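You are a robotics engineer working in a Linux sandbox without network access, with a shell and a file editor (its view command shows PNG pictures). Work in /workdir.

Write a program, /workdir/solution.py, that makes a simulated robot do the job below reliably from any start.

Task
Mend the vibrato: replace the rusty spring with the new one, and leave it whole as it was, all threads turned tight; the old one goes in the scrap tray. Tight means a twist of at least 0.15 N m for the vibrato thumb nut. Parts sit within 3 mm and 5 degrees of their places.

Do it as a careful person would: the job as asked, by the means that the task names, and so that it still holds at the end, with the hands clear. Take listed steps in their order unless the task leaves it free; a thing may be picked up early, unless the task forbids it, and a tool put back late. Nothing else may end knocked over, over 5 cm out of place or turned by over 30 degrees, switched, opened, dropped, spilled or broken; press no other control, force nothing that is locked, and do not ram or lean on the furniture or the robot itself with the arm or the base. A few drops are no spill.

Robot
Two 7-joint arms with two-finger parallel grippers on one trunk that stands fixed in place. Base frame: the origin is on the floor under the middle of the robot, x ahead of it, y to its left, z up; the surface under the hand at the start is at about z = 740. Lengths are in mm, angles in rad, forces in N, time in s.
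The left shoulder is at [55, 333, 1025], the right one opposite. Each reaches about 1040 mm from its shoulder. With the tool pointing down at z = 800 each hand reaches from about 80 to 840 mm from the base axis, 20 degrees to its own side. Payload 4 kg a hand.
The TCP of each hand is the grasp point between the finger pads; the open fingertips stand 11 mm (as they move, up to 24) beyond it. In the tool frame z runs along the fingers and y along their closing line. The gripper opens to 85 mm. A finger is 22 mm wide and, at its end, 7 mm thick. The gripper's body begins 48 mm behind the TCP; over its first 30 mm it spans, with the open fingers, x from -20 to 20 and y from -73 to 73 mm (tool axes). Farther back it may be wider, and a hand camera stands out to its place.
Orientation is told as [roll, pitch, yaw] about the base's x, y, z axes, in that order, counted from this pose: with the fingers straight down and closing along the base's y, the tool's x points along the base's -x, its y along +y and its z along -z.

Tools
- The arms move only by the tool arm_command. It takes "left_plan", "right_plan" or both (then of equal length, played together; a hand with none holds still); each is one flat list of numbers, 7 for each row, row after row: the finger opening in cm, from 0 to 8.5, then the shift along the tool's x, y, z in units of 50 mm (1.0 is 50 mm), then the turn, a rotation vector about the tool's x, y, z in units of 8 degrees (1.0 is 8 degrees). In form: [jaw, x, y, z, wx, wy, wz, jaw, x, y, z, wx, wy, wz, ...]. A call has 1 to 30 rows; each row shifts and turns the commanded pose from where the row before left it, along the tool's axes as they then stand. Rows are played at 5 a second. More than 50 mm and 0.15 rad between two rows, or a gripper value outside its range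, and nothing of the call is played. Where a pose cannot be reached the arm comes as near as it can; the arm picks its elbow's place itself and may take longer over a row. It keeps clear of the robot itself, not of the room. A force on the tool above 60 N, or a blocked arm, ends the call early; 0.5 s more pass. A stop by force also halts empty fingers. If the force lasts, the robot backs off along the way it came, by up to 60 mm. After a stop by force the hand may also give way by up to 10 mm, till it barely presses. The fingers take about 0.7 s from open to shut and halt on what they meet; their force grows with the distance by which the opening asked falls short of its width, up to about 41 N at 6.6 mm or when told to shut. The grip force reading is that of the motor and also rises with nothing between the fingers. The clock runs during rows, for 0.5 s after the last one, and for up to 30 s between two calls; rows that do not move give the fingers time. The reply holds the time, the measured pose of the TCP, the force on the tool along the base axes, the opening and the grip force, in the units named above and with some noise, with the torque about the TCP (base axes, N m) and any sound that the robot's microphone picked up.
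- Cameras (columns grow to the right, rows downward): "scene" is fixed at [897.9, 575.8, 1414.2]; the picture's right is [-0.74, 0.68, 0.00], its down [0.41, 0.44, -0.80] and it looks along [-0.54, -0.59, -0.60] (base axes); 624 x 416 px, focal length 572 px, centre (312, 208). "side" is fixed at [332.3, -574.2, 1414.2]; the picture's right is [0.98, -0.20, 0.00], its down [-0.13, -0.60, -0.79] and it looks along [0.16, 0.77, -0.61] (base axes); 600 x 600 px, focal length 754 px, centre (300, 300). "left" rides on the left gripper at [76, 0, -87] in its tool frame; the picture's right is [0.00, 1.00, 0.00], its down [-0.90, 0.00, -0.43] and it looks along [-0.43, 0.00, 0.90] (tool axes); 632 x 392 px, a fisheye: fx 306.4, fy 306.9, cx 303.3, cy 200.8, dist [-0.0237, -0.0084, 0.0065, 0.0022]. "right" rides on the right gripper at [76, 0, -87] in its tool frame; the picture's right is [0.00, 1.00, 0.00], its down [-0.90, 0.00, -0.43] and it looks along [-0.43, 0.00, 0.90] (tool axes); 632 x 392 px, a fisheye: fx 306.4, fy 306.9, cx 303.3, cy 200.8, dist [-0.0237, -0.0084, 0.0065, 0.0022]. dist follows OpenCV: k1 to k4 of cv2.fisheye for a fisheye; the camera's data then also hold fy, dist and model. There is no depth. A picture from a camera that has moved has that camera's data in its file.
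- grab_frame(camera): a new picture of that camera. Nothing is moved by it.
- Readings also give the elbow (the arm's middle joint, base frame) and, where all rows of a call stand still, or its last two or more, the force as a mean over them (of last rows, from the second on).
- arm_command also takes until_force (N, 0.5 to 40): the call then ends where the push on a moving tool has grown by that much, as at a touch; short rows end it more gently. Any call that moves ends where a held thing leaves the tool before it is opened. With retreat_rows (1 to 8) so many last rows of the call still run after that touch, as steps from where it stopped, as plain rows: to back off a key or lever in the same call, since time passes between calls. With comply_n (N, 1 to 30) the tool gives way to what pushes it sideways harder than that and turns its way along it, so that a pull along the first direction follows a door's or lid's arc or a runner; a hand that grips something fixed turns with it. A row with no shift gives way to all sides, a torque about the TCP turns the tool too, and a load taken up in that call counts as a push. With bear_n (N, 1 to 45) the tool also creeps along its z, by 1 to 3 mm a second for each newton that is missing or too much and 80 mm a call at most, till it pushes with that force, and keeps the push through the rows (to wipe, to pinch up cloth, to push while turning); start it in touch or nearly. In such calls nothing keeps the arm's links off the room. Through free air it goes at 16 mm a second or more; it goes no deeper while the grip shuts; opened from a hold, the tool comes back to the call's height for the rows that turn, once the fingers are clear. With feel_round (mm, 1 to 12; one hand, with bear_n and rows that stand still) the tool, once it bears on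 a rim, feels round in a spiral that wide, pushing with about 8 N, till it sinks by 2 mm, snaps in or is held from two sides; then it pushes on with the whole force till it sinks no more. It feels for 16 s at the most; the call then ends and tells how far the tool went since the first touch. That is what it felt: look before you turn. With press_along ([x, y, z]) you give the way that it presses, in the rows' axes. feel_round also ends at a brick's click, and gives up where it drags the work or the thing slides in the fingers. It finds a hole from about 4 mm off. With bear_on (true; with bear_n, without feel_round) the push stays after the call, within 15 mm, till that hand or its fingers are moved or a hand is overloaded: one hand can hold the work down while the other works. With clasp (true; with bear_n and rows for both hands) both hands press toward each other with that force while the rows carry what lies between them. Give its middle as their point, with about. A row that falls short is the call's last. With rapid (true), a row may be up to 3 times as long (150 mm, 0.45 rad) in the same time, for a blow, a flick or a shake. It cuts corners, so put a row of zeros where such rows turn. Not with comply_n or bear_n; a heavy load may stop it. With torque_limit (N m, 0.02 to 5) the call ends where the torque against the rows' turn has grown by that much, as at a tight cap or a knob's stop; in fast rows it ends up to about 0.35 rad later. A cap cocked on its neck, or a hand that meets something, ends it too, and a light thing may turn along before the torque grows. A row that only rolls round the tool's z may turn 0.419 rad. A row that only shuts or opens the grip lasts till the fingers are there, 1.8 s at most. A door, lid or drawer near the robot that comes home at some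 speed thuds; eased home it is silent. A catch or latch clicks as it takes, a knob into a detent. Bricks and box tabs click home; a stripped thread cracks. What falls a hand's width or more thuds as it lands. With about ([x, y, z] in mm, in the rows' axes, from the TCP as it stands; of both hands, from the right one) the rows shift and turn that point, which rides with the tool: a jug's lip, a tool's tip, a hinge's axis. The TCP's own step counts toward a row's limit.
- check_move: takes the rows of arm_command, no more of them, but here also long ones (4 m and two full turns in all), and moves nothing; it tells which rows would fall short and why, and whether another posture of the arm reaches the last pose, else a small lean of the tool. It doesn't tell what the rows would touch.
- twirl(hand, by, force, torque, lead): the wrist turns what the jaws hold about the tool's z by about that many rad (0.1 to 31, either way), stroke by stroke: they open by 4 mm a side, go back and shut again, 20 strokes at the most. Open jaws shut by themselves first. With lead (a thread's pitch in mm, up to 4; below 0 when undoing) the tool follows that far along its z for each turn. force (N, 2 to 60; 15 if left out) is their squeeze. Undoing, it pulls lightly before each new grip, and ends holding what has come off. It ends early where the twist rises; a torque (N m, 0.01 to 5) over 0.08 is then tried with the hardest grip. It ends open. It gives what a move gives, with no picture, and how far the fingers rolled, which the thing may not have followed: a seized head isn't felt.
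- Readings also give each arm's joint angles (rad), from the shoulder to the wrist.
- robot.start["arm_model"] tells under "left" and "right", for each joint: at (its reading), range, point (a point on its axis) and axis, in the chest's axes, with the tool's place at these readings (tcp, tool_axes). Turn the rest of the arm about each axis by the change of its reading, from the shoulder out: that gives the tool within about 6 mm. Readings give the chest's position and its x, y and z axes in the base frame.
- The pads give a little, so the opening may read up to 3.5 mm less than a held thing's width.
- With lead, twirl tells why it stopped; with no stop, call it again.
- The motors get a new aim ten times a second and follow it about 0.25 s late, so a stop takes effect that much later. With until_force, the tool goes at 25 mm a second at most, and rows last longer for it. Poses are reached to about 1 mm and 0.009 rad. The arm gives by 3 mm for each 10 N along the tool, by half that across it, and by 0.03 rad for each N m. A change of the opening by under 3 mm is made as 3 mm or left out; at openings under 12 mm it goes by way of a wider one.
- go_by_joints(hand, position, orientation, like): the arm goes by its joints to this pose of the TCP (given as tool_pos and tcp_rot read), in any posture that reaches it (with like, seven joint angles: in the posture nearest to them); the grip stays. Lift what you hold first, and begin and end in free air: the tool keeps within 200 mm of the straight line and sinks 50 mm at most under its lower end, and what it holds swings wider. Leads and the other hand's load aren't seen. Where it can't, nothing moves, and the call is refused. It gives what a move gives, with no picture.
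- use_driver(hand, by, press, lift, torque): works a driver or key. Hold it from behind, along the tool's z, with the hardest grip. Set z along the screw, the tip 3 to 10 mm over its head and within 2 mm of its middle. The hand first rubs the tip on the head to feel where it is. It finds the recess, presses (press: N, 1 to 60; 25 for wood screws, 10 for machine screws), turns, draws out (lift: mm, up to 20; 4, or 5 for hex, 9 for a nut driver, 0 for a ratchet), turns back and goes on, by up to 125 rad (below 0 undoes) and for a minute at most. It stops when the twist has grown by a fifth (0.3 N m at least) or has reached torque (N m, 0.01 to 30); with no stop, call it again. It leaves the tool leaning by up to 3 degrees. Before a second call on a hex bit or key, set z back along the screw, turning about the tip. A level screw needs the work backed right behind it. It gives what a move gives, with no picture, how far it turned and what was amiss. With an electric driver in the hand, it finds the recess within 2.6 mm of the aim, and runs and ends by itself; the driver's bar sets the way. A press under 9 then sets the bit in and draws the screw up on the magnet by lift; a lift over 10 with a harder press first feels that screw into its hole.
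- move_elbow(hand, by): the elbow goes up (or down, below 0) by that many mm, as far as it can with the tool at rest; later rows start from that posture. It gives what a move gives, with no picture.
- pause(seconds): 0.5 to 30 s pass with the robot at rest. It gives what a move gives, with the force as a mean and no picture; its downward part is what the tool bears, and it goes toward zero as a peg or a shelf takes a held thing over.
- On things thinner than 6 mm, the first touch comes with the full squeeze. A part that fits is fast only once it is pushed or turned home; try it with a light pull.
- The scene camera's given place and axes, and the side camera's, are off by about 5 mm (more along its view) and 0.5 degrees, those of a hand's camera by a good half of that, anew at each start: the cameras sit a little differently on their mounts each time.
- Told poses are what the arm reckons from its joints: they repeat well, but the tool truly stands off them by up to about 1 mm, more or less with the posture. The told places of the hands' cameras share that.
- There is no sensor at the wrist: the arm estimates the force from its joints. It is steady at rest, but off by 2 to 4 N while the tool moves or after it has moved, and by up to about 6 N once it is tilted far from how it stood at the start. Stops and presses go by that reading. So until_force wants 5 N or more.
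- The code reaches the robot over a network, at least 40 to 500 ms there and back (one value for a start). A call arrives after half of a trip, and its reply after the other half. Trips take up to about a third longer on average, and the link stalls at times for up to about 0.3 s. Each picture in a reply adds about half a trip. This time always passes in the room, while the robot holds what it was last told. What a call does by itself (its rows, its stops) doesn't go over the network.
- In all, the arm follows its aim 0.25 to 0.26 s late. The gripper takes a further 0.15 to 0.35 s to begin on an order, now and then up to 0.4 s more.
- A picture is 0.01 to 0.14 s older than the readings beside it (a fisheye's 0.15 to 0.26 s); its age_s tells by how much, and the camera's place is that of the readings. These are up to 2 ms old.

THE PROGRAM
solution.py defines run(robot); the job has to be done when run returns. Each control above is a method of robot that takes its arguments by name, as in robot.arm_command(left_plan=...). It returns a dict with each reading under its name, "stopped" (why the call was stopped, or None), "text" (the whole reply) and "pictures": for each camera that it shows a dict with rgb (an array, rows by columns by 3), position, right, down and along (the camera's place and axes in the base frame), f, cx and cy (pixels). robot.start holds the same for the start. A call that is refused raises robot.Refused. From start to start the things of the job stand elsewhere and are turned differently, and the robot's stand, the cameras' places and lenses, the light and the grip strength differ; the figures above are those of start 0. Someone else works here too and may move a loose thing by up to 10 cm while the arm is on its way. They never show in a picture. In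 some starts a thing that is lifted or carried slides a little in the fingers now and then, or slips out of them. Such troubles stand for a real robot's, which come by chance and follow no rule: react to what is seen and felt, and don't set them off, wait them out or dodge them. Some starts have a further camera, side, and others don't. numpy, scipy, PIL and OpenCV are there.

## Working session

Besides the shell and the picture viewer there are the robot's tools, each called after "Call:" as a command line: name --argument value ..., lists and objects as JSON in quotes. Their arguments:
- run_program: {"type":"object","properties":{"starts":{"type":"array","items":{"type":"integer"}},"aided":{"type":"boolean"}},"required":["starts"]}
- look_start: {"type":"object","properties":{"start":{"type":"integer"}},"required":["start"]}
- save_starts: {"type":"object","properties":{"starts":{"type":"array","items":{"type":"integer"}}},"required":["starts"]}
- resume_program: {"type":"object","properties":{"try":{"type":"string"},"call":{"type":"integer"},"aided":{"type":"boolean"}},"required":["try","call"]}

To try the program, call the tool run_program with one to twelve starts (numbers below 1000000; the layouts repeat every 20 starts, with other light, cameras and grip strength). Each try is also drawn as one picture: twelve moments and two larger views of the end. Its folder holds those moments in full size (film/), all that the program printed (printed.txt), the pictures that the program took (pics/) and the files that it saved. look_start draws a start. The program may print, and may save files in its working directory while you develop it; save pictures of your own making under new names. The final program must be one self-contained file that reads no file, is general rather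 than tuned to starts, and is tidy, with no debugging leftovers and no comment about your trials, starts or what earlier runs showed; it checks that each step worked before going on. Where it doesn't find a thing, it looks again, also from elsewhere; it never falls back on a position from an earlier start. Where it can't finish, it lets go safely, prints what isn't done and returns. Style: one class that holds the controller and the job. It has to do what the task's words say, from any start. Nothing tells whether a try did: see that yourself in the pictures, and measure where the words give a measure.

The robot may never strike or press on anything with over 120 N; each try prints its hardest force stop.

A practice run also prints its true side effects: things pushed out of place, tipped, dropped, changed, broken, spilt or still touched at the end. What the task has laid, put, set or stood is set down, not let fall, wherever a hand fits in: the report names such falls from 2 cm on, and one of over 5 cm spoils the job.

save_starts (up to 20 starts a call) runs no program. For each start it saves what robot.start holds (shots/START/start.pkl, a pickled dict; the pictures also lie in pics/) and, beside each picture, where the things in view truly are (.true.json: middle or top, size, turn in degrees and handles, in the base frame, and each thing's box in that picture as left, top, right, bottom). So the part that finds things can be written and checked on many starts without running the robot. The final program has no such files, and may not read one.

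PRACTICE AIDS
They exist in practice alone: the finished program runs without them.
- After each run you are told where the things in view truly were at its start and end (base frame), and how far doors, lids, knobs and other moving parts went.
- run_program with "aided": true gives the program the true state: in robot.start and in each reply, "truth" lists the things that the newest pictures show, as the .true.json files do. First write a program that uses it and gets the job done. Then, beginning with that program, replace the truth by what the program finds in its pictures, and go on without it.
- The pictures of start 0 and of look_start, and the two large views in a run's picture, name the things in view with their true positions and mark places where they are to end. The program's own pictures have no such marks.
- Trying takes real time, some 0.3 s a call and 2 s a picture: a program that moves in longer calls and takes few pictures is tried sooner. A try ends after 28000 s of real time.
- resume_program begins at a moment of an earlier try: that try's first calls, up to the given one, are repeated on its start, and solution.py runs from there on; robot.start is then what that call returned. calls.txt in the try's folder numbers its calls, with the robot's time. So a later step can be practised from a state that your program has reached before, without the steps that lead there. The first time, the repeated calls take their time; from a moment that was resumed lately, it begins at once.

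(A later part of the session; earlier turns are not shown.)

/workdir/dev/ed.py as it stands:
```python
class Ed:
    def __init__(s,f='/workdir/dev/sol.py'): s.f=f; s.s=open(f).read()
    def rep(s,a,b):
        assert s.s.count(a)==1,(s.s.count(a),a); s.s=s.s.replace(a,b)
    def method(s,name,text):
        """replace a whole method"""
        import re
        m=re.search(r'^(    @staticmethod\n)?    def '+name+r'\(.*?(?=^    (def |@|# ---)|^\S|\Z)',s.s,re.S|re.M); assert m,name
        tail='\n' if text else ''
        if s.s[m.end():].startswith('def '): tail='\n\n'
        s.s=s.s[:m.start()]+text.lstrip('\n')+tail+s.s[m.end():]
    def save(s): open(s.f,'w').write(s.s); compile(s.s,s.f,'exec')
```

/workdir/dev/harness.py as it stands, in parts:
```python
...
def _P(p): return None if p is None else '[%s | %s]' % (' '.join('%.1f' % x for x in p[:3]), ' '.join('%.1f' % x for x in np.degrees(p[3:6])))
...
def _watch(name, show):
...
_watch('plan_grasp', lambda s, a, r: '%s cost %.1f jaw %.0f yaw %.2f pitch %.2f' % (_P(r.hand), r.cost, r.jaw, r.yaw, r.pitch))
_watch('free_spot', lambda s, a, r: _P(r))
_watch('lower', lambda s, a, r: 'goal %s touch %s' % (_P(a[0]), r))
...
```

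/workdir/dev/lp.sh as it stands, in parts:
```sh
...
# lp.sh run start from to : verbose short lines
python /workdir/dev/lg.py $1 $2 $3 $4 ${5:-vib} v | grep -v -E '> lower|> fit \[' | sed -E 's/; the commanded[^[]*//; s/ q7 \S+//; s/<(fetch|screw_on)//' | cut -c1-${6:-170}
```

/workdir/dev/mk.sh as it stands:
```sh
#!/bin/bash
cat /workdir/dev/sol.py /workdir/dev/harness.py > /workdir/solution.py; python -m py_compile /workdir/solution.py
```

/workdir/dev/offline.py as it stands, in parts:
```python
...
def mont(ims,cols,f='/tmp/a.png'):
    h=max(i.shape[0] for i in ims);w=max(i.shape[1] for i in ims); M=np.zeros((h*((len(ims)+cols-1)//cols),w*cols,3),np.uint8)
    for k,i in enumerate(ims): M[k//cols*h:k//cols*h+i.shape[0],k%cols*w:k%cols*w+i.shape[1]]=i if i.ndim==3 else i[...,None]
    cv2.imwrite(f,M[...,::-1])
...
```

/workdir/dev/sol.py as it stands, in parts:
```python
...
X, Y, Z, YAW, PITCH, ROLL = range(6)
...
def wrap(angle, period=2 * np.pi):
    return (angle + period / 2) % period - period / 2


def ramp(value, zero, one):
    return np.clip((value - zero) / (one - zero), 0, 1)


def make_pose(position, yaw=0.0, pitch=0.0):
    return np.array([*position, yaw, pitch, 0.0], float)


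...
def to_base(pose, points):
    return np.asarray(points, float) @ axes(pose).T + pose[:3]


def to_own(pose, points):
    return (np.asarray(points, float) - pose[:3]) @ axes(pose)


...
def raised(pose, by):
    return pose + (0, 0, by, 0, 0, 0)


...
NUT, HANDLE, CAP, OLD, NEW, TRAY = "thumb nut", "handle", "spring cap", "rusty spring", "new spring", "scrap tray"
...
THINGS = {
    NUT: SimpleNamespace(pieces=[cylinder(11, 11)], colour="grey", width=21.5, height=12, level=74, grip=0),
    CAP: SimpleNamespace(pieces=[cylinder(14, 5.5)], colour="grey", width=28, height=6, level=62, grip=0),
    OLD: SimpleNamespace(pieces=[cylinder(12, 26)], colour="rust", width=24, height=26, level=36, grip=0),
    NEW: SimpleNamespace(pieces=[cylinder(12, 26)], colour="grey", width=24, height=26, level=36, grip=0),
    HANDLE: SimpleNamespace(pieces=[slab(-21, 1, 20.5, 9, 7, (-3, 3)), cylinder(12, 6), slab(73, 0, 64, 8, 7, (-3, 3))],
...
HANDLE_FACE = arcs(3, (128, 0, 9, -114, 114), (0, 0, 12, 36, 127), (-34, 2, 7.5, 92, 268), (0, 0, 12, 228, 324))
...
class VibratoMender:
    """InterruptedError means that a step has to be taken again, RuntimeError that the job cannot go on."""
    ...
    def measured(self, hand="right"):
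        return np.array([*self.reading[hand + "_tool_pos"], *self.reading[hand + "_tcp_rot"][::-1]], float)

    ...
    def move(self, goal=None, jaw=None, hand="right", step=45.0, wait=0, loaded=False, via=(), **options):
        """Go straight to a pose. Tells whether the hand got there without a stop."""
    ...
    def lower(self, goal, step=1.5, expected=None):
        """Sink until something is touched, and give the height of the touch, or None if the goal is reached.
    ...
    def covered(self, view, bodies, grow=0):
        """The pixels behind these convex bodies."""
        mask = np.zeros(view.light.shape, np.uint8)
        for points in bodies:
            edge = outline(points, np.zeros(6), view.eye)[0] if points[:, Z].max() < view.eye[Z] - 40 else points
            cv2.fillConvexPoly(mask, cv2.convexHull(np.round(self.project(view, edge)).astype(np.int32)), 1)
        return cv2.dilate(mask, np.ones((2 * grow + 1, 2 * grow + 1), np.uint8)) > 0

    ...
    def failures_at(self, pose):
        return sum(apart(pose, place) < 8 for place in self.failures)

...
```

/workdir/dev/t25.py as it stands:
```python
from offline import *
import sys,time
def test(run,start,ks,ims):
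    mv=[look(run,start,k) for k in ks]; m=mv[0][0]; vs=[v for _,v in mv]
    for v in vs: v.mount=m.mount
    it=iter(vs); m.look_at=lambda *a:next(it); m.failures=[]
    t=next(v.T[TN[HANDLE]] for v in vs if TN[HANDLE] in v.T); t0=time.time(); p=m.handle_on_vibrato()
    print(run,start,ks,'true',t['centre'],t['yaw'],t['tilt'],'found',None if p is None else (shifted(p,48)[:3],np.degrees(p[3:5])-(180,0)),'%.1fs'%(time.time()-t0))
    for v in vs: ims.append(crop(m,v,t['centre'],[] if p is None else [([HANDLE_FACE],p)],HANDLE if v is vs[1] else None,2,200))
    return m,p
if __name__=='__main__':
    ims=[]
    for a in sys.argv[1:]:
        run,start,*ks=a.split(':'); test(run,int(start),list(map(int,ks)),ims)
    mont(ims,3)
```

View /tmp/a.png

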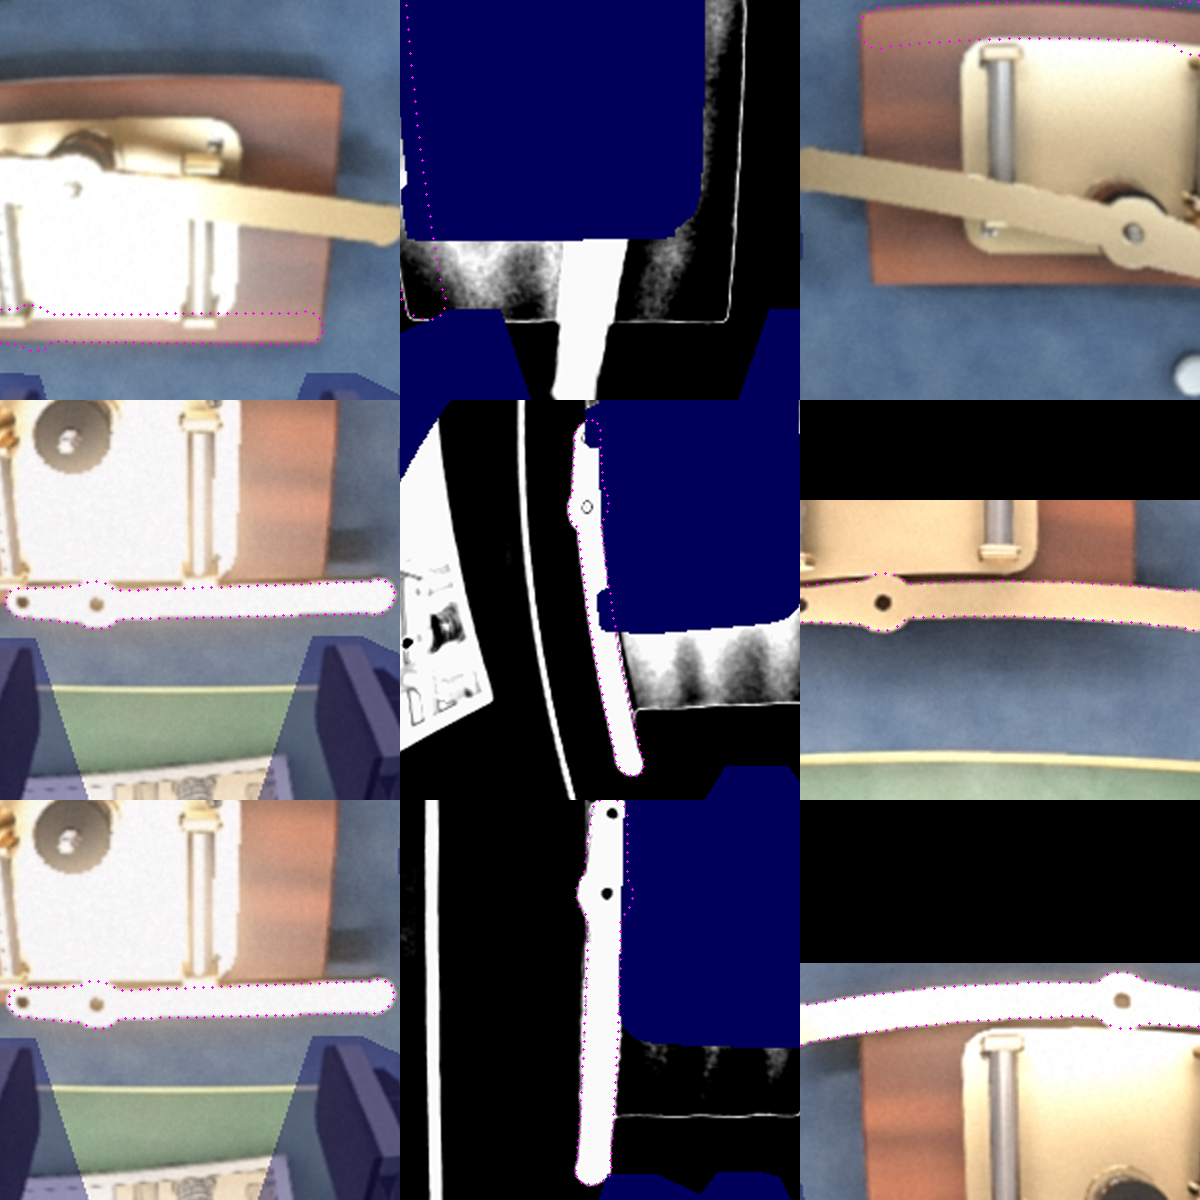

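```bash
cd /workdir/dev; export OMP_NUM_THREADS=1; python3 - <<'E'
from ed import Ed
e=Ed()
e.rep('''                sight = np.mean([np.isfinite(view.features[HANDLE][self.covered(view, [to_base(pose, HANDLE_FACE)])]).mean()
                                 for view in views])
                fits.append((pose, share * (0.5 + 0.5 * sight) - 0.1 * self.failures_at(pose), share))
        pose, _, share = max(fits, key=lambda fit: fit[1])
        return pose if share > 0.5 else None
''','''                bodies = [to_base(pose, piece) for piece in THINGS[HANDLE].pieces]
                inside = [view.features[HANDLE][self.covered(view, bodies)] for view in views]
                fill = min(np.nansum(pixels) / (np.isfinite(pixels).sum() + 50) for pixels in inside)
                fits.append((pose, share * ramp(fill, 40, 85) - 0.1 * self.failures_at(pose)))
        pose, score = max(fits, key=lambda fit: fit[1])
        return pose if score > 0.4 else None
''')
e.save()
E
cat > t26.py <<'E'
from t25 import *
import sol
f=VibratoMender.fit; mt=VibratoMender.match
def match(s,*a,**k):
    r=mt(s,*a,**k); print('match',to_own(s.site,r[0][:3]),round(np.degrees(wrap(r[0][3]-s.site[3]))),round(r[1],2)); return r
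def fit(s,*a,**k):
    r=f(s,*a,**k); print('    ',to_own(s.site,r[0][:3]).round(),np.degrees([wrap(r[0][3]-s.site[3]),r[0][4]]).round(),round(r[1],2),end=''); return r
VibratoMender.match=match; VibratoMender.fit=fit
ims=[]; run,start,*ks=sys.argv[1].split(':'); test(run,int(start),list(map(int,ks)),ims); mont(ims,3)
E
python3 t26.py 016:58:107:103:105 | tr -s ' '; python3 t25.py 016:61:185:194:214 016:61:185:192:183
```

```text
match [ 17.39 -83.5 5. ] 1 0.67
 [-34. -79. 22.] [ 1. -1.] 0.6 [-34. -79. 22.] [ 1. -1.] 0.62 [-34. -79. 22.] [ 1. -1.] 0.61 [ 63. -79. 21.] [180. -1.] 0.56 [ 63. -78. 21.] [180. -1.] 0.57 [ 63. -78. 21.] [180. -1.] 0.56match [ 13.54 -79.36 20. ] 1 0.73
 [-34. -79. 22.] [ 1. -1.] 0.63 [-34. -79. 22.] [ 1. -1.] 0.61 [-34. -79. 22.] [ 1. -1.] 0.63 [ 63. -78. 21.] [180. -1.] 0.57 [ 63. -78. 21.] [180. -1.] 0.56 [ 63. -78. 21.] [180. -1.] 0.56match [ 9.83 -71.22 35. ] 1 0.62
 [-34. -79. 22.] [ 1. -1.] 0.62 [-34. -79. 22.] [ 1. -1.] 0.62 [-34. -79. 22.] [ 1. -1.] 0.64 [ 63. -79. 21.] [180. -1.] 0.58 [ 63. -78. 21.] [180. -1.] 0.57 [ 63. -78. 21.] [180. -1.] 0.57match [36.4 -0.13 50. ] -17 0.6
 [-6. 16. 26.] [-17. -9.] 0.32 [-8. 15. 27.] [-17. -10.] 0.31 [ 1. 3. 78.] [-12. 17.] 0.68 [ 82. -11. 43.] [163. 10.] 0.23 [ 87. -12. 42.] [165. 2.] 0.35 [ 88. -11. 37.] [163. 8.] 0.3match [32.41 0.01 65. ] -17 0.5
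 [-8. 15. 28.] [-17. -9.] 0.31 [ 2. 3. 79.] [-12. 18.] 0.68 [-15. 12. 46.] [-15. -1.] 0.34 [ 85. -13. 50.] [167. -22.] 0.35 [ 88. -13. 46.] [167. -5.] 0.46 [ 87. -12. 42.] [165. 2.] 0.33016 58 [107, 103, 105] true [376.0, 52.0, 816.0] -97.0 14 found (array([373.7 , 54.15, 816.49]), array([-99.83, 17.01])) 2.3s
016 61 [185, 194, 214] true [449.0, 54.0, 786.0] -88.0 0 found (array([447.93,  54.58, 786.9 ]), array([-88.22,   0.06])) 2.4s
016 61 [185, 192, 183] true [449.0, 54.0, 786.0] -88.0 0 found (array([448.96,  55.18, 784.45]), array([-87.91,  -0.49])) 2.4s
```

```bash
cd /workdir/dev; python3 - <<'E'
from ed import Ed
h=Ed('/workdir/dev/harness.py')
h.rep("_watch('free_spot',","_watch('handle_on_vibrato', lambda s, a, r: _P(r) or 'none')\n_watch('feel_way_home', lambda s, a, r: '%s %s offset %s' % (s.held.name, r, (s.measured() - a[0])[:3]))\n_watch('free_spot',")
h.save()
E
./mk.sh; python3 bench.py nut,cap 012 014 | cut -c1-300
```

```text
nut close n 23 miss 0 low 5 err med/90/max [  1.69 166.33 293.71] share 10/50 [0. 1.] worst [('014', 58, 131, 0.0), ('014', 58, 182, 0.0), ('014', 58, 240, 0.0), ('014', 58, 358, 0.0), ('014', 42, 112, 0.52)]
nut near n 29 miss 0 low 0 err med/90/max [1.28 2.69 3.24] share 10/50 [0.8 1. ] worst []
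nut far n 120 miss 13 low 14 err med/90/max [1.79 4.02 7.29] share 10/50 [0. 1.] worst [('012', 1, 125, 0.0), ('012', 1, 135, 0.0), ('012', 11, 195, 0.0), ('012', 11, 241, 0.0), ('012', 12, 160, 0.0)]
nut false 101 >.55: 60 [('014', 58, 126, 1.0, [332.0, -250.0, 763.0]), ('014', 58, 159, 0.96, [309.0, -248.0, 763.0]), ('012', 7, 292, 0.95, [456.0, -5.0, 800.0]), ('014', 59, 211, 0.95, [773.0, 173.0, 746.0])]
cap close n 27 miss 0 low 3 err med/90/max [ 1.24 24.43 97.47] share 10/50 [0.53 1.  ] worst [('014', 51, 155, 0.0), ('014', 55, 155, 0.0), ('014', 57, 160, 0.0)]
cap near n 45 miss 1 low 1 err med/90/max [0.95 1.91 3.07] share 10/50 [1. 1.] worst [('012', 8, 198, 0.0)]
cap far n 62 miss 2 low 2 err med/90/max [1.36 2.77 5.9 ] share 10/50 [0.86 1.  ] worst [('012', 3, 147, 0.0), ('012', 7, 154, 0.0)]
cap false 61 >.55: 40 [('012', 3, 201, 1.0, [445.0, -59.0, 756.0]), ('012', 7, 190, 1.0, [495.0, -112.0, 756.0]), ('014', 47, 135, 1.0, [532.0, -173.0, 756.0]), ('014', 59, 141, 0.98, [596.0, -60.0, 756.0])]
```

Call:
run_program --starts '[53,58,61,62,64,65]' --aided true

```text
start 53: the program ran to its end; ended at 216 s after 108 calls; force stops 0; side effects: none; picture: runs/017_start53/film.png
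truly, at the start (base frame, mm): spring middle [521.0, -195.0, 766.0], turned 137.0 degrees; spring cap middle [420.0, -45.0, 818.0], turned -90.0 degrees; vibrato handle middle [420.0, 3.0, 824.0], turned -90.0 degrees; vibrato thumb nut middle [420.0, -45.0, 833.0], turned -90.0 degrees; rusty spring middle [420.0, -45.0, 802.0], turned -90.0 degrees; scrap tray top [393.0, -210.0, 757.0], turned 162.0 degrees; spring vibrato middle [446.0, -40.0, 793.0], turned -90.0 degrees; vibrato work board middle [426.0, -15.0, 750.0], turned -90.0 degrees; red scrap dish middle [393.0, -210.0, 766.0], turned 162.0 degrees; vibrato leaflet middle [720.0, -201.0, 873.0], turned -82.0 degrees; flannel middle [715.0, 284.0, 760.0], its own corners [[710.0, 386.0, 741.0], [649.0, 276.0, 742.0], [720.0, 159.0, 754.0], [785.0, 380.0, 741.0]], 30% lying open
truly, at the end (base frame, mm): spring middle [521.0, -195.0, 766.0], turned 137.0 degrees; spring cap middle [421.0, -44.0, 818.0], turned -90.0 degrees; vibrato handle middle [325.0, 35.0, 756.0], turned -92.0 degrees; vibrato thumb nut middle [340.0, -103.0, 759.0], turned -68.0 degrees; rusty spring middle [421.0, -44.0, 802.0], turned -90.0 degrees; scrap tray top [393.0, -210.0, 757.0], turned 162.0 degrees; spring vibrato middle [447.0, -39.0, 793.0], turned -90.0 degrees; vibrato work board middle [426.0, -15.0, 750.0], turned -90.0 degrees; red scrap dish middle [393.0, -210.0, 766.0], turned 162.0 degrees; flannel middle [715.0, 284.0, 760.0], its own corners [[710.0, 386.0, 741.0], [649.0, 276.0, 742.0], [720.0, 159.0, 754.0], [785.0, 380.0, 741.0]], 30% lying open
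Trying again: the handle slipped out of the fingers.
Stopped: there is no free place for the handle. Not done: take off the handle; take off the spring cap; put the rusty spring in the scrap tray; put on the new spring; put the spring cap back; put the handle back; screw the thumb nut on; tighten the thumb nut.
Could not lay the part aside: there is no free place for the handle.

start 58: the program ran to its end; ended at 236 s after 129 calls; force stops 0; side effects: none; picture: runs/017_start58/film.png
truly, at the start (base frame, mm): spring middle [539.0, -152.0, 753.0], turned 150.0 degrees; spring cap middle [370.0, 5.0, 818.0], turned -90.0 degrees; vibrato handle middle [370.0, 53.0, 824.0], turned -90.0 degrees; vibrato thumb nut middle [370.0, 5.0, 833.0], turned -90.0 degrees; rusty spring middle [370.0, 5.0, 802.0], turned -90.0 degrees; scrap tray top [371.0, -186.0, 757.0], turned 82.0 degrees; red scrap dish middle [371.0, -186.0, 766.0], turned 82.0 degrees; spring vibrato middle [396.0, 10.0, 793.0], turned -90.0 degrees; vibrato leaflet middle [703.0, -20.0, 873.0], turned -86.0 degrees; vibrato work board middle [376.0, 35.0, 750.0], turned -90.0 degrees; flannel middle [665.0, 333.0, 760.0], its own corners [[660.0, 436.0, 741.0], [599.0, 326.0, 742.0], [670.0, 209.0, 754.0], [735.0, 430.0, 741.0]], 30% lying open
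truly, at the end (base frame, mm): spring middle [539.0, -152.0, 753.0], turned 150.0 degrees; spring cap middle [369.0, 8.0, 818.0], turned -90.0 degrees; vibrato handle middle [274.0, 88.0, 756.0], turned -90.0 degrees; vibrato thumb nut middle [276.0, -95.0, 759.0], turned 157.0 degrees; rusty spring middle [369.0, 7.0, 802.0], turned -90.0 degrees; scrap tray top [371.0, -186.0, 757.0], turned 82.0 degrees; spring vibrato middle [395.0, 13.0, 793.0], turned -90.0 degrees; vibrato work board middle [376.0, 35.0, 750.0], turned -90.0 degrees; red scrap dish middle [371.0, -186.0, 766.0], turned 82.0 degrees; flannel middle [665.0, 333.0, 760.0], its own corners [[660.0, 436.0, 741.0], [599.0, 326.0, 742.0], [670.0, 209.0, 754.0], [735.0, 430.0, 741.0]], 30% lying open; vibrato leaflet middle [703.0, -20.0, 873.0], turned -86.0 degrees
Trying again: the thumb nut slipped out of the fingers.
Trying again: the handle slipped out of the fingers.
Stopped: there is no free place for the handle. Not done: take off the handle; take off the spring cap; put the rusty spring in the scrap tray; put on the new spring; put the spring cap back; put the handle back; screw the thumb nut on; tighten the thumb nut.
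Could not lay the part aside: there is no free place for the handle.

start 61: the program ran to its end; ended at 1005 s after 625 calls; force stops 0; side effects: none; picture: runs/017_start61/film.png
truly, at the start (base frame, mm): spring middle [368.0, -131.0, 766.0], turned 97.0 degrees; spring cap middle [370.0, 5.0, 818.0], turned -90.0 degrees; vibrato handle middle [370.0, 53.0, 824.0], turned -90.0 degrees; vibrato thumb nut middle [370.0, 5.0, 833.0], turned -90.0 degrees; rusty spring middle [370.0, 5.0, 802.0], turned -90.0 degrees; scrap tray top [273.0, 18.0, 757.0], turned 98.0 degrees; vibrato leaflet middle [706.0, -83.0, 873.0], turned -82.0 degrees; spring vibrato middle [396.0, 10.0, 793.0], turned -90.0 degrees; vibrato work board middle [376.0, 35.0, 750.0], turned -90.0 degrees; flannel middle [665.0, 333.0, 760.0], its own corners [[660.0, 436.0, 741.0], [599.0, 326.0, 742.0], [670.0, 209.0, 754.0], [735.0, 430.0, 741.0]], 30% lying open; red scrap dish middle [273.0, 18.0, 766.0], turned 98.0 degrees
truly, at the end (base frame, mm): spring middle [367.0, 6.0, 802.0], turned 105.0 degrees; spring cap middle [316.0, -36.0, 766.0], turned 12.0 degrees; vibrato handle middle [492.0, 100.0, 756.0], turned -89.0 degrees; vibrato thumb nut middle [282.0, -80.0, 759.0], turned -22.0 degrees; rusty spring middle [273.0, 17.0, 770.0], turned -83.0 degrees; scrap tray top [273.0, 18.0, 757.0], turned 98.0 degrees; vibrato work board middle [376.0, 35.0, 750.0], turned -90.0 degrees; spring vibrato middle [393.0, 12.0, 793.0], turned -90.0 degrees; red scrap dish middle [273.0, 18.0, 766.0], turned 98.0 degrees; flannel middle [665.0, 333.0, 760.0], its own corners [[660.0, 436.0, 741.0], [599.0, 326.0, 742.0], [670.0, 209.0, 754.0], [735.0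, 430.0, 741.0]], 30% lying open; vibrato leaflet middle [706.0, -83.0, 873.0], turned -82.0 degrees
Trying again: the new spring slipped out of the fingers.
Trying again: the new spring slipped out of the fingers.
Trying again: the new spring slipped out of the fingers.
Trying again: the new spring slipped out of the fingers.
Trying again: the spring cap slipped out of the fingers.
Trying again: the spring cap is not on the stud.
Trying again: there is no room to grasp the spring cap.
Trying again: the spring cap is not where it was a moment ago.
Trying again: there is no room to grasp the spring cap.
Trying again: there is no room to grasp the spring cap.
Stopped: the spring cap is nowhere to be seen. Not done: put the spring cap back; put the handle back; screw the thumb nut on; tighten the thumb nut.

start 62: the program ran to its end; ended at 1051 s after 558 calls; force stops 0; side effects: none; picture: runs/017_start62/film.png
truly, at the start (base frame, mm): spring middle [576.0, -90.0, 766.0], turned -92.0 degrees; spring cap middle [520.0, 155.0, 818.0], turned -90.0 degrees; vibrato handle middle [520.0, 203.0, 824.0], turned -90.0 degrees; vibrato thumb nut middle [520.0, 155.0, 833.0], turned -90.0 degrees; rusty spring middle [520.0, 155.0, 802.0], turned -90.0 degrees; scrap tray top [451.0, -50.0, 757.0], turned -90.0 degrees; red scrap dish middle [451.0, -50.0, 766.0], turned -90.0 degrees; spring vibrato middle [546.0, 160.0, 793.0], turned -90.0 degrees; vibrato work board middle [526.0, 185.0, 750.0], turned -90.0 degrees
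truly, at the end (base frame, mm): spring middle [520.0, 151.0, 802.0], turned -91.0 degrees; spring cap middle [520.0, 151.0, 818.0], turned -90.0 degrees; vibrato handle middle [520.0, 199.0, 824.0], turned -91.0 degrees; vibrato thumb nut middle [520.0, 152.0, 833.0], turned -133.0 degrees; rusty spring middle [453.0, -49.0, 770.0], turned -100.0 degrees; scrap tray top [451.0, -50.0, 757.0], turned -90.0 degrees; spring vibrato middle [546.0, 157.0, 793.0], turned -90.0 degrees; vibrato work board middle [526.0, 185.0, 750.0], turned -90.0 degrees; red scrap dish middle [451.0, -50.0, 766.0], turned -90.0 degrees; vibrato leaflet middle [859.0, 89.0, 873.0], turned -89.0 degrees; flannel middle [815.0, 483.0, 760.0], its own corners [[810.0, 586.0, 741.0], [749.0, 476.0, 742.0], [820.0, 359.0, 754.0], [885.0, 580.0, 741.0]], 30% lying open
Trying again: the thumb nut slipped out of the fingers.
Trying again: the thumb nut slipped out of the fingers.
Trying again: the thumb nut is not where it was a moment ago.
Trying again: the thumb nut is not where it was a moment ago.
Trying again: the thumb nut is not where it was a moment ago.
Trying again: the thumb nut slipped out of the fingers.
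Trying again: the thumb nut slipped out of the fingers.
Trying again: the thumb nut slipped out of the fingers.
The vibrato is mended.

start 64: the program ran to its end; ended at 920 s after 460 calls; force stops 0; side effects: none; picture: runs/017_start64/film.png
truly, at the start (base frame, mm): spring middle [532.0, -49.0, 766.0], turned -172.0 degrees; spring cap middle [420.0, 105.0, 818.0], turned -90.0 degrees; vibrato handle middle [420.0, 153.0, 824.0], turned -90.0 degrees; vibrato thumb nut middle [420.0, 105.0, 833.0], turned -90.0 degrees; rusty spring middle [420.0, 105.0, 802.0], turned -90.0 degrees; scrap tray top [485.0, -150.0, 757.0], turned -175.0 degrees; red scrap dish middle [485.0, -150.0, 766.0], turned -175.0 degrees; spring vibrato middle [446.0, 110.0, 793.0], turned -90.0 degrees; vibrato work board middle [426.0, 135.0, 750.0], turned -90.0 degrees; vibrato leaflet middle [727.0, 82.0, 873.0], turned -99.0 degrees
truly, at the end (base frame, mm): spring middle [422.0, 105.0, 802.0], turned 16.0 degrees; spring cap middle [422.0, 105.0, 818.0], turned -113.0 degrees; vibrato handle middle [422.0, 153.0, 824.0], turned -91.0 degrees; vibrato thumb nut middle [422.0, 106.0, 833.0], turned 136.0 degrees; rusty spring middle [488.0, -150.0, 770.0], turned -74.0 degrees; scrap tray top [486.0, -150.0, 757.0], turned -175.0 degrees; spring vibrato middle [448.0, 111.0, 793.0], turned -90.0 degrees; vibrato work board middle [426.0, 135.0, 750.0], turned -90.0 degrees; red scrap dish middle [486.0, -150.0, 766.0], turned -175.0 degrees; vibrato leaflet middle [727.0, 82.0, 873.0], turned -99.0 degrees; flannel middle [715.0, 433.0, 760.0], its own corners [[710.0, 536.0, 741.0], [649.0, 426.0, 742.0], [720.0, 309.0, 754.0], [785.0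, 530.0, 741.0]], 30% lying open
Trying again: the thumb nut slipped out of the fingers.
Trying again: the handle slipped out of the fingers.
Trying again: the new spring slipped out of the fingers.
Trying again: the new spring would not go home.
Trying again: the new spring would not go home.
The vibrato is mended.

start 65: the program ran to its end; ended at 888 s after 549 calls; force stops 0; side effects: none; picture: runs/017_start65/film.png
truly, at the start (base frame, mm): spring middle [541.0, -177.0, 753.0], turned 118.0 degrees; spring cap middle [370.0, 5.0, 818.0], turned -90.0 degrees; vibrato handle middle [370.0, 53.0, 824.0], turned -90.0 degrees; vibrato thumb nut middle [370.0, 5.0, 833.0], turned -90.0 degrees; rusty spring middle [370.0, 5.0, 802.0], turned -90.0 degrees; scrap tray top [301.0, -200.0, 757.0], turned -90.0 degrees; red scrap dish middle [301.0, -200.0, 766.0], turned -90.0 degrees; spring vibrato middle [396.0, 10.0, 793.0], turned -90.0 degrees; vibrato work board middle [376.0, 35.0, 750.0], turned -90.0 degrees; vibrato leaflet middle [718.0, -22.0, 873.0], turned -84.0 degrees; flannel middle [665.0, 333.0, 760.0], its own corners [[660.0, 436.0, 741.0], [599.0, 326.0, 742.0], [670.0, 209.0, 754.0], [735.0, 430.0, 741.0]], 30% lying open
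truly, at the end (base frame, mm): spring middle [372.0, 3.0, 802.0], turned 14.0 degrees; spring cap middle [371.0, 3.0, 819.0], turned -115.0 degrees; vibrato handle middle [373.0, 50.0, 816.0], turned -92.0 degrees; vibrato thumb nut middle [371.0, 3.0, 839.0], turned -81.0 degrees; rusty spring middle [303.0, -199.0, 770.0], turned -91.0 degrees; scrap tray top [301.0, -200.0, 757.0], turned -90.0 degrees; spring vibrato middle [397.0, 8.0, 793.0], turned -90.0 degrees; vibrato work board middle [376.0, 35.0, 750.0], turned -90.0 degrees; red scrap dish middle [301.0, -200.0, 766.0], turned -90.0 degrees; flannel middle [665.0, 333.0, 760.0], its own corners [[660.0, 436.0, 741.0], [599.0, 326.0, 742.0], [670.0, 209.0, 754.0], [735.0, 430.0, 741.0]], 30% lying open; vibrato leaflet middle [718.0, -22.0, 873.0], turned -84.0 degrees
Trying again: the handle slipped out of the fingers.
Trying again: the handle slipped out of the fingers.
Trying again: the new spring would not go home.
Trying again: the handle slipped out of the fingers.
Trying again: the thumb nut slipped out of the fingers.
Trying again: the thumb nut is not on the stud.
Trying again: the thumb nut is not where it was a moment ago.
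Trying again: the nut is not between the fingers.
Trying again: the thumb nut is not on the stud.
Trying again: the right hand did not get where it was sent.
Trying again: the right hand did not get where it was sent.
Trying again: the right hand did not get where it was sent.
Stopped: too many tries went wrong. Not done: screw the thumb nut on; tighten the thumb nut.
```

```bash
cd /workdir/dev; for s in 016_start60 016_start61 016_start63 017_start61 017_start62 017_start64 017_start65; do echo $s; python3 - <<E
n=0
for l in open('/workdir/runs/$s/log.txt'):
    if ' feel_way_home<' in l and 'lower<' not in l: n+=1
    if '> feel_way_home' in l: print('  taps',n,l.strip()[16:]); n=0
    if '!! INJ' in l: print('  ',l.strip()[:70])
E
done; grep -n -E 'feel_way_home' ../runs/017_start64/log.txt | head -22 | sed -E 's/; the commanded[^[]*//; s/<put_on\S*//; s/ q7 \S+//' | cut -c1-150; grep -n -B8 -m1 'feel_way_home' ../runs/017_start64/log.txt | cut -c1-220
```

```text
016_start60
   !! INJECTED drop thumb nut ['travel', 'hover_over_stud', 'start_nut']
016_start61
   !! INJECTED drop handle ['travel', 'hover_over_stud', 'put_on']
016_start63
   !! INJECTED drop new spring ['travel', 'set_down', 'park']
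   !! INJECTED drop new spring ['travel', 'hover_over_stud', 'put_on']
   !! INJECTED drop new spring ['travel', 'hover_over_stud', 'put_on']
017_start61
  taps 45 new spring False offset [2.25 1.12 4.8 ]
   !! INJECTED drop new spring ['travel', 'hover_over_stud', 'put_on']
  taps 11 new spring True offset [ 1.23  0.73 -0.1 ]
   !! INJECTED drop spring cap ['travel', 'hover_over_stud', 'put_on']
017_start62
   !! INJECTED drop thumb nut ['travel', 'set_down', 'park']
   !! INJECTED drop thumb nut ['travel', 'set_down', 'park']
   !! INJECTED drop thumb nut ['travel', 'set_down', 'park']
  taps 0 new spring True offset [0.07 0.4  0.2 ]
  taps 0 spring cap True offset [-0.22  0.52 -0.5 ]
  taps 0 handle True offset [-0.21  0.94 -0.54]
017_start64
   !! INJECTED drop thumb nut ['travel', 'set_down', 'park']
   !! INJECTED drop handle ['travel', 'set_down', 'park']
   !! INJECTED drop new spring ['travel', 'hover_over_stud', 'put_on']
  taps 45 new spring False offset [-0.06 -0.81  3.5 ]
  taps 45 new spring False offset [-0.65 -1.75  3.5 ]
  taps 10 new spring True offset [-0.91 -0.96 -0.2 ]
  taps 3 spring cap True offset [-0.68 -0.47  0.  ]
  taps 10 handle True offset [-1.03 -1.61 -1.17]
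017_start65
   !! INJECTED drop handle ['travel', 'set_down', 'park']
   !! INJECTED drop handle ['travel', 'set_down', 'park']
  taps 45 new spring False offset [0.08 0.14 2.81]
  taps 32 new spring True offset [-0.19 -0.93  1.2 ]
  taps 0 spring cap True offset [-0.53  0.24 -0.4 ]
  taps 1 handle True offset [-0.24 -0.77  0.93]
   !! INJECTED drop thumb nut ['travel', 'hover_over_stud', 'start_nut']
300:212 t383 lower<feel_way_home r arm [422.8 105.4 825.0 | 90.3 -0.2 -0.2] F [1.9, -0.6, 1.3] w 23.6     
301:213 t384 lower<feel_way_home r arm [422.7 105.3 825.0 | 90.3 -0.1 -0.2] F [2.2, -0.5, 0.6] w 23.6 STOP stopped in row 4 (right hand): the force on
302:214 t386 lower<feel_way_home r arm [422.8 105.4 825.0 | 90.3 -0.1 -0.2] F [2.3, -0.7, -0.1] w 23.6 STOP stopped in row 5 (right hand): the force o
304:215 t388 feel_way_home r arm [422.9 105.6 824.9 | 90.3 -0.2 -0.2] F [2.6, -0.5, 1.7] w 23.6     
305:216 t390 feel_way_home r arm [422.9 105.5 824.9 | 90.3 -0.2 -0.3] F [0.4, -0.4, 2.0] w 23.2     
306:217 t392 feel_way_home r arm [423.5 105.1 825.0 | 90.3 -0.2 -0.2] F [0.2, 0.0, 2.5] w 23.2     
307:218 t393 feel_way_home r arm [423.6 105.1 825.0 | 90.3 -0.2 -0.3] F [0.3, -0.2, 2.5] w 23.2     
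308:219 t395 feel_way_home r arm [423.6 105.0 825.0 | 90.3 -0.2 -0.2] F [0.0, -0.8, 2.5] w 23.2     
309:220 t397 feel_way_home r arm [423.6 104.9 825.0 | 90.3 -0.1 -0.2] F [0.1, -0.5, 3.3] w 23.2     
310:221 t399 feel_way_home r arm [423.5 105.1 825.0 | 90.3 -0.2 -0.2] F [0.7, -0.8, 1.7] w 23.2     
311:222 t401 feel_way_home r arm [423.4 105.1 825.0 | 90.3 -0.2 -0.2] F [0.2, -1.7, 2.5] w 23.2     
312:223 t402 feel_way_home r arm [423.4 105.1 824.9 | 90.3 -0.2 -0.3] F [0.7, -1.0, 2.9] w 23.2     
313:224 t404 feel_way_home r arm [423.4 105.0 824.9 | 90.3 -0.2 -0.2] F [0.8, -2.3, 2.9] w 23.2     
314:225 t406 feel_way_home r arm [423.1 105.5 824.9 | 90.3 -0.2 -0.3] F [0.5, -2.8, 2.5] w 23.2     
315:226 t408 feel_way_home r arm [422.6 105.5 825.1 | 90.3 -0.2 -0.2] F [0.2, -1.9, 3.3] w 23.2     
316:227 t410 feel_way_home r arm [422.6 105.4 825.1 | 90.3 -0.2 -0.3] F [0.3, -1.0, 3.1] w 23.2     
317:228 t411 feel_way_home r arm [422.6 105.4 825.1 | 90.3 -0.2 -0.3] F [-0.6, -0.7, 2.9] w 23.2     
318:229 t413 feel_way_home r arm [422.6 105.3 825.1 | 90.3 -0.2 -0.2] F [-1.3, -3.1, 4.0] w 23.2     
319:230 t415 feel_way_home r arm [422.8 105.2 825.1 | 90.3 -0.2 -0.2] F [-1.1, -2.0, 3.7] w 23.2     
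320:231 t417 feel_way_home r arm [422.8 105.0 825.1 | 90.3 -0.1 -0.2] F [-0.8, -1.0, 4.5] w 23.2     
321:232 t419 feel_way_home r arm [422.5 104.9 825.0 | 90.3 -0.1 -0.2] F [-0.4, -1.1, 6.2] w 23.2     
322:233 t420 feel_way_home r arm [422.4 104.9 825.0 | 90.3 -0.1 -0.3] F [0.0, 0.7, 4.0] w 23.2     
292-   > inhand new [-0.16 -0.44  0.64] tilt 0
293-   > fit_resting new spring [532.8 -45.4 777.4 | 179.8 0.0 -0.2] -> [532.8 -45.4 777.4 | 179.8 0.0 -0.2] 0.93
294-208 t372 travel<hover_over_stud<put_on r arm [532.7 -45.8 871.9 | 179.7 0.0 -0.2] F [1.2, 0.2, -0.3] w 23.6 q7 -0.777     
295-209 t375 travel<hover_over_stud<put_on r arm [422.9 105.6 880.2 | 90.2 -0.1 -0.2] F [2.2, -0.9, -0.4] w 23.6 q7 -2.443     
296-210 LOOK look<check_vibrato<hover_over_stud new[424, 106, 861] y108 t0 cap[381, -112, 756] y-112 t0 handle[384, -56, 756] y0 t0 nut[324, -1, 759] y-112 t0 old[488, -150, 770] y-74 t0 vib[448, 110, 793] y-90 t0 tray[4
297-   > inhand new [-0.1  -1.04  0.34] tilt 0
298-   > fit [422.6 105.5 752.6 | 90.0 0.0 0.0] 0.97 mount [-0.4 -0.2 -3.3 | 0.0 -0.1 0.0]
299-211 t376 put_on<_run_code<_run_module_as_main r arm [423.0 105.4 868.5 | 90.3 -0.1 -0.2] F [0.6, 0.2, 0.1] w 23.6 q7 -2.442     
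300:212 t383 lower<feel_way_home<put_on r arm [422.8 105.4 825.0 | 90.3 -0.2 -0.2] F [1.9, -0.6, 1.3] w 23.6 q7 -2.456     
```

```bash
cd /workdir/dev; sed -n '205,216p' ../runs/017_start64/calls.txt | cut -c1-150; cat > x1.py <<'E'


def run(robot):
    np.set_printoptions(precision=2, suppress=True)
    robot.start.setdefault("arm_model", {"right": {"point": [[0, 0, 0]] * 2}})
    m = VibratoMender(robot)
    m.jaw["right"] = 16
    home = m.aim["right"].copy(); home[Z] = 821.0
    level = m.lower(raised(home, -5), expected=home[Z])
    print("level", level, m.measured()[:3] - home[:3])
    rng = np.random.default_rng(0)
    for lift, press, slow in ((1.5, 2, 1), (5, 2, 1), (5, 2, 2), (10, 2, 1)):
        errs = []
        for i in range(8):
            d = np.array([1.2, 1.2]) + rng.normal(0, 0.8, 2)
            last = m.aim["right"]; hand = make_pose((*(home[:2] + d), level - press), home[YAW])
            over = [make_pose((*p[:2], level + lift), home[YAW]) for p in [last] * (1 + slow) + [hand] * (1 + slow)]
            m.move(hand, via=over, wait=1, loaded=True)
            errs.append(m.measured()[:3] - hand[:3])
        errs = np.array(errs); print(lift, press, slow, "mean", errs.mean(0), "sd", errs.std(0), m.reading["right_wrist_force"], m.reading["right_moment"])
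E
cat sol.py | sed '/^def run(robot)/,$d' > ../solution.py; cat x1.py >> ../solution.py
```

```text
205 369.4 s arm_command
206 370.5 s arm_command
207 370.6 s grab_frame
208 371.9 s arm_command
209 375.1 s arm_command
210 375.2 s grab_frame
211 376.5 s arm_command
212 383.1 s arm_command
213 384.5 s arm_command
214 386.2 s arm_command
215 387.9 s arm_command
216 389.8 s arm_command
```

Call:
resume_program --try "017_start64" --call 211 --aided true

```text
start 64: the program ran to its end; ended at 448 s after 35 calls; force stops 0; side effects: vibrato spring is still touched; picture: runs/018_start64/film.png
truly, at the start (base frame, mm): spring middle [532.0, -49.0, 766.0], turned -172.0 degrees; spring cap middle [420.0, 105.0, 818.0], turned -90.0 degrees; vibrato handle middle [420.0, 153.0, 824.0], turned -90.0 degrees; vibrato thumb nut middle [420.0, 105.0, 833.0], turned -90.0 degrees; rusty spring middle [420.0, 105.0, 802.0], turned -90.0 degrees; scrap tray top [485.0, -150.0, 757.0], turned -175.0 degrees; red scrap dish middle [485.0, -150.0, 766.0], turned -175.0 degrees; spring vibrato middle [446.0, 110.0, 793.0], turned -90.0 degrees; vibrato work board middle [426.0, 135.0, 750.0], turned -90.0 degrees; vibrato leaflet middle [727.0, 82.0, 873.0], turned -99.0 degrees
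truly, at the end (base frame, mm): spring middle [427.0, 106.0, 806.0], turned 107.0 degrees; spring cap middle [381.0, -112.0, 756.0], turned -112.0 degrees; vibrato handle middle [384.0, -56.0, 756.0], turned 0.0 degrees; vibrato thumb nut middle [324.0, -1.0, 759.0], turned -112.0 degrees; rusty spring middle [488.0, -150.0, 770.0], turned -74.0 degrees; scrap tray top [485.0, -150.0, 757.0], turned -175.0 degrees; spring vibrato middle [448.0, 110.0, 793.0], turned -90.0 degrees; vibrato work board middle [426.0, 135.0, 750.0], turned -90.0 degrees; red scrap dish middle [485.0, -150.0, 766.0], turned -175.0 degrees; vibrato leaflet middle [727.0, 82.0, 873.0], turned -99.0 degrees; flannel middle [715.0, 433.0, 760.0], its own corners [[710.0, 536.0, 741.0], [649.0, 426.0, 742.0], [720.0, 309.0, 754.0], [785.0, 530.0, 741.0]], 30% lying open
level 825.2 [-0.1  0.2  4.2]
1.5 2 1 mean [0.25 0.43 1.82] sd [0.13 0.25 0.11] [-0.7, -0.2, 2.6] [-0.12, 0.14, 0.16]
5 2 1 mean [0.62 0.09 1.5 ] sd [0.32 0.22 0.14] [0.5, 0.7, 2.8] [-0.21, 0.02, 0.18]
5 2 2 mean [0.78 0.24 1.15] sd [0.2  0.4  0.11] [-1.5, -1.4, 3.2] [0.11, -0.25, 0.17]
10 2 1 mean [ 0.7 -0.   0.6] sd [0.22 0.35 0.19] [-0.7, 0.2, 2.6] [-0.02, -0.25, 0.14]
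```

```bash
cd /workdir/dev; cat > t27.py <<'E'
import glob,re,sys,numpy as np
np.set_printoptions(precision=1,suppress=True,floatmode='fixed',sign=' ')
for r in sys.argv[1:]:
  for f in sorted(glob.glob(f'/workdir/runs/{r}_start*/log.txt')):
    ls=open(f).read().split('\n'); ev=[]
    for l in ls:
        g=re.search(r'> fit \[(\S+) (\S+)',l)
        if g: ev.append(('fit',np.array([float(g[1]),float(g[2])])))
        g=re.match(r'\d+ t\d+ (\S+) r arm \[(\S+) (\S+) (\S+) \| (\S+)',l)
        if g:
            p=np.array([float(g[2]),float(g[3])])
            if g[1].startswith('close_on<take_off'): ev.append(('grasp',p))
            if g[1].startswith('nut_is_free<unscrew'): ev.append(('nut',p,float(g[5])))
            if g[1].startswith('let_go<put_on'): ev.append(('put',p))
        g=re.search(r'> inhand (new|cap) \[(.*)\]',l)
        if g: ev.append(('in',float(g[2].split()[1])))
    out=[]; nxt=lambda i:next((e[1] for e in ev[i:] if e[0]=='fit'),np.nan); prv=lambda i:[e[1] for e in ev[:i] if e[0]=='fit'][-1]
    i=max(i for i,e in enumerate(ev) if e[0]=='nut' and not any(x[0]=='grasp' for x in ev[:i])); out.append('nut %s y%4.0f'%(ev[i][1]-nxt(i),ev[i][2]))
    out.append('grasp x '+str(np.array([(e[1]-nxt(i))[0] for i,e in enumerate(ev) if e[0]=='grasp'][:3])))
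    out.append('put '+''.join(str(e[1]-nxt(i)) for i,e in [(i,e) for i,e in enumerate(ev) if e[0]=='put'][:2]))
    out.append('in-y %.1f'%np.mean([e[1] for e in ev if e[0]=='in'] or [np.nan]))
    print(f.split('/')[-2][:3],f.split('/')[-2][9:],*out)
E
python3 t27.py 014 016 017
```

```text
014 42 nut [-1.4 -0.5] y   2 grasp x [ 0.1 -0.5 -0.3] put [-2.3  1.0][-0.8 -0.3] in-y 0.4
014 43 nut [ 0.1  1.2] y  10 grasp x [ 0.7 -0.2 -0.5] put [ 0.4  1.8][ 0.5 -0.2] in-y -0.3
014 45 nut [-0.5  3.8] y   2 grasp x [-0.4  0.0  0.0] put [-1.5  0.3][ 0.0  0.3] in-y -0.2
014 47 nut [-0.8 -1.3] y   2 grasp x [ 0.5  0.2  0.6] put [ 0.5 -0.5][ 0.1 -0.5] in-y 0.1
014 51 nut [-0.4 -0.3] y  -2 grasp x [ 0.2 -0.4 -0.6] put [-1.2  0.6][ 0.1 -0.4] in-y -0.3Traceback (most recent call last):
  File "/workdir/dev/t27.py", line 18, in <module>
    i=max(i for i,e in enumerate(ev) if e[0]=='nut' and not any(x[0]=='grasp' for x in ev[:i])); out.append('nut %s y%4.0f'%(ev[i][1]-nxt(i),ev[i][2]))
ValueError: max() iterable argument is empty
```

```bash
cd /workdir/dev; sed -i "s/^    out=\[\]; nxt/    if not any(e[0]=='grasp' for e in ev): continue\n    out=[]; nxt/" t27.py; python3 t27.py 012 014 016 017 2>&1 | tail -n +1
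```

```text
012 1 nut [-1.4  0.5] y  -8 grasp x [-0.1 -0.2 -0.3] put [-0.8 -0.1][-0.3 -0.1] in-y -0.8
012 10 nut [ 0.3 -0.8] y  -9 grasp x [-0.3  0.6  0.2] put [-0.2  0.3][ 1.0 -0.2] in-y 0.0
012 11 nut [ 1.2  0.9] y -25 grasp x [-0.1  0.0  0.6] put [ 0.8 -0.2][ nan  nan] in-y -0.1
012 12 nut [ 1.5 -0.8] y -13 grasp x [ 0.5  0.1  0.3] put [ 0.4 -0.3][ 0.9 -0.4] in-y -0.1
012 2 nut [ 0.0 -1.9] y  -6 grasp x [ nan] put  in-y nan
012 3 nut [ 0.3 -0.7] y -15 grasp x [ 0.4 -1.0 -0.7] put [ nan  nan] in-y 0.0
012 4 nut [-0.5 -1.0] y -22 grasp x [-0.5  0.3  0.1] put [ nan  nan] in-y -0.2
012 5 nut [ 1.2  0.0] y  -8 grasp x [ nan] put  in-y nan
012 6 nut [ 1.2 -0.8] y -14 grasp x [-0.5 -0.1  0.0] put [ 0.6 -0.3][-0.3 -1.1] in-y 0.1
012 7 nut [-0.1  0.5] y -16 grasp x [ 0.1  0.0 -0.3] put [ nan  nan] in-y -0.1
012 8 nut [-0.8  0.1] y -25 grasp x [-0.4 -0.8  0.0] put [ nan  nan] in-y 0.2
012 9 nut [ 0.5 -1.5] y -12 grasp x [-0.5  0.3  0.4] put [ nan  nan] in-y -0.1
014 42 nut [-1.4 -0.5] y   2 grasp x [ 0.1 -0.5 -0.3] put [-2.3  1.0][-0.8 -0.3] in-y 0.4
014 43 nut [ 0.1  1.2] y  10 grasp x [ 0.7 -0.2 -0.5] put [ 0.4  1.8][ 0.5 -0.2] in-y -0.3
014 45 nut [-0.5  3.8] y   2 grasp x [-0.4  0.0  0.0] put [-1.5  0.3][ 0.0  0.3] in-y -0.2
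014 47 nut [-0.8 -1.3] y   2 grasp x [ 0.5  0.2  0.6] put [ 0.5 -0.5][ 0.1 -0.5] in-y 0.1
014 51 nut [-0.4 -0.3] y  -2 grasp x [ 0.2 -0.4 -0.6] put [-1.2  0.6][ 0.1 -0.4] in-y -0.3
014 54 nut [ 1.5 -1.3] y  -5 grasp x [ 0.5  0.5  0.5] put [ 2.4  0.1][ 0.5  0.9] in-y -0.7
014 55 nut [ 2.0  0.0] y   6 grasp x [ 0.0  0.4  1.1] put [ 1.6 -0.4][ 0.6 -0.3] in-y -0.4
014 56 nut [ 0.8  0.8] y   2 grasp x [ 0.8  1.0  0.9] put [ 1.5  0.8][ 0.7 -1.0] in-y 0.2
014 57 nut [ 0.3  0.4] y   2 grasp x [ 0.4 -0.1 -0.4] put [ 0.5  0.9][ 0.0  0.9] in-y 0.2
014 59 nut [-1.1 -0.5] y  -1 grasp x [ 0.2 -0.7 -0.3] put [-2.2 -0.1][-2.4 -0.1] in-y -0.2
016 53 nut [-1.0 -1.3] y  -6 grasp x [-0.3  nan] put  in-y nan
016 58 nut [ 0.4 -1.5] y   2 grasp x [ nan  nan] put  in-y nan
016 60 nut [ 0.9 -1.0] y   9 grasp x [ 0.4  0.6  0.1] put [ 0.2  0.2][ 0.5  0.9] in-y -0.3
016 61 nut [ 1.2 -0.2] y   2 grasp x [-0.5  0.8  0.4] put [ 0.5  0.6][ nan  nan] in-y 0.1
016 63 nut [ 0.3 -1.5] y  10 grasp x [-0.6 -0.2 -0.1] put [ 0.1 -1.2][ 0.3 -0.7] in-y -0.0
017 53 nut [-0.2 -0.9] y  -7 grasp x [ nan] put  in-y nan
017 58 nut [ 1.5 -1.9] y   2 grasp x [ nan] put  in-y nan
017 61 nut [ 2.3 -1.6] y   2 grasp x [-0.6  0.1  1.3] put [ 0.8  0.7] in-y -0.1
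017 62 nut [-1.1  1.4] y   2 grasp x [ 0.2  0.4 -0.1] put [ 0.0  0.6][ 0.1  0.7] in-y 0.0
017 64 nut [-1.4 -0.6] y   5 grasp x [-0.6 -1.4 -0.3] put [-0.8 -1.0][-0.9 -0.4] in-y -0.5
017 65 nut [-1.1  1.0] y   2 grasp x [-0.7 -0.3  0.1] put [-1.7 -0.8][-0.7  0.2] in-y -0.1
```

```bash
cd /workdir/dev; cat > x1.py <<'E'


def run(robot):
    np.set_printoptions(precision=1, suppress=True, linewidth=200)
    robot.start.setdefault("arm_model", {"right": {"point": [[0, 0, 0]] * 2}})
    m = VibratoMender(robot)
    m.jaw["right"] = 16
    home0 = m.aim["right"].copy(); home0[Z] = 821.0
    rng = np.random.default_rng(0)
    turn = np.sqrt(np.arange(1, 200) * 2 * 0.7 * 2 * np.pi / 0.7)
    spiral = 0.7 / (2 * np.pi) * turn[:, None] * np.c_[np.cos(turn), np.sin(turn)]
    for trial, press in enumerate((1.5, 1.5, 1.5, 2.2, 2.2, 2.2, 1.5, 1.5)):
        home = home0.copy(); home[:2] += (-0.9, -1.0) + 1.8 * np.array([np.cos(trial * 2.4), np.sin(trial * 2.4)])
        m.move(raised(home, 8), step=4, wait=1)
        level = m.lower(raised(home, -5), expected=home[Z]); zs = []
        if level > home[Z] + 1.8:
            for first in range(0, 72, 6):
                path = [make_pose((*(home[:2] + d), level - press), home[YAW]) for d in spiral[first:first + 6]]
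                m.move(path[-1], via=path[:-1], loaded=True)
                zs.append(m.measured()[Z] - level)
                if zs[-1] < -0.8: break
        f = m.reading["right_wrist_force"]
        end = m.lower(make_pose((*m.measured()[:2], home[Z] - 5), home[YAW]), expected=home[Z])
        t = {t["name"]: t for t in robot.grab_frame(camera="right")["truth"]}
        print(press, "level %.1f" % level, np.array(zs), f, "end", m.measured()[:3] - home0[:3], t["spring vibrato"]["centre"], t["spring"]["centre"], t["spring"]["tilt"])
        m.move(raised(m.aim["right"], 9), step=4)
E
cat sol.py | sed '/^def run(robot)/,$d' > ../solution.py; cat x1.py >> ../solution.py
```

```text
(no output)
```

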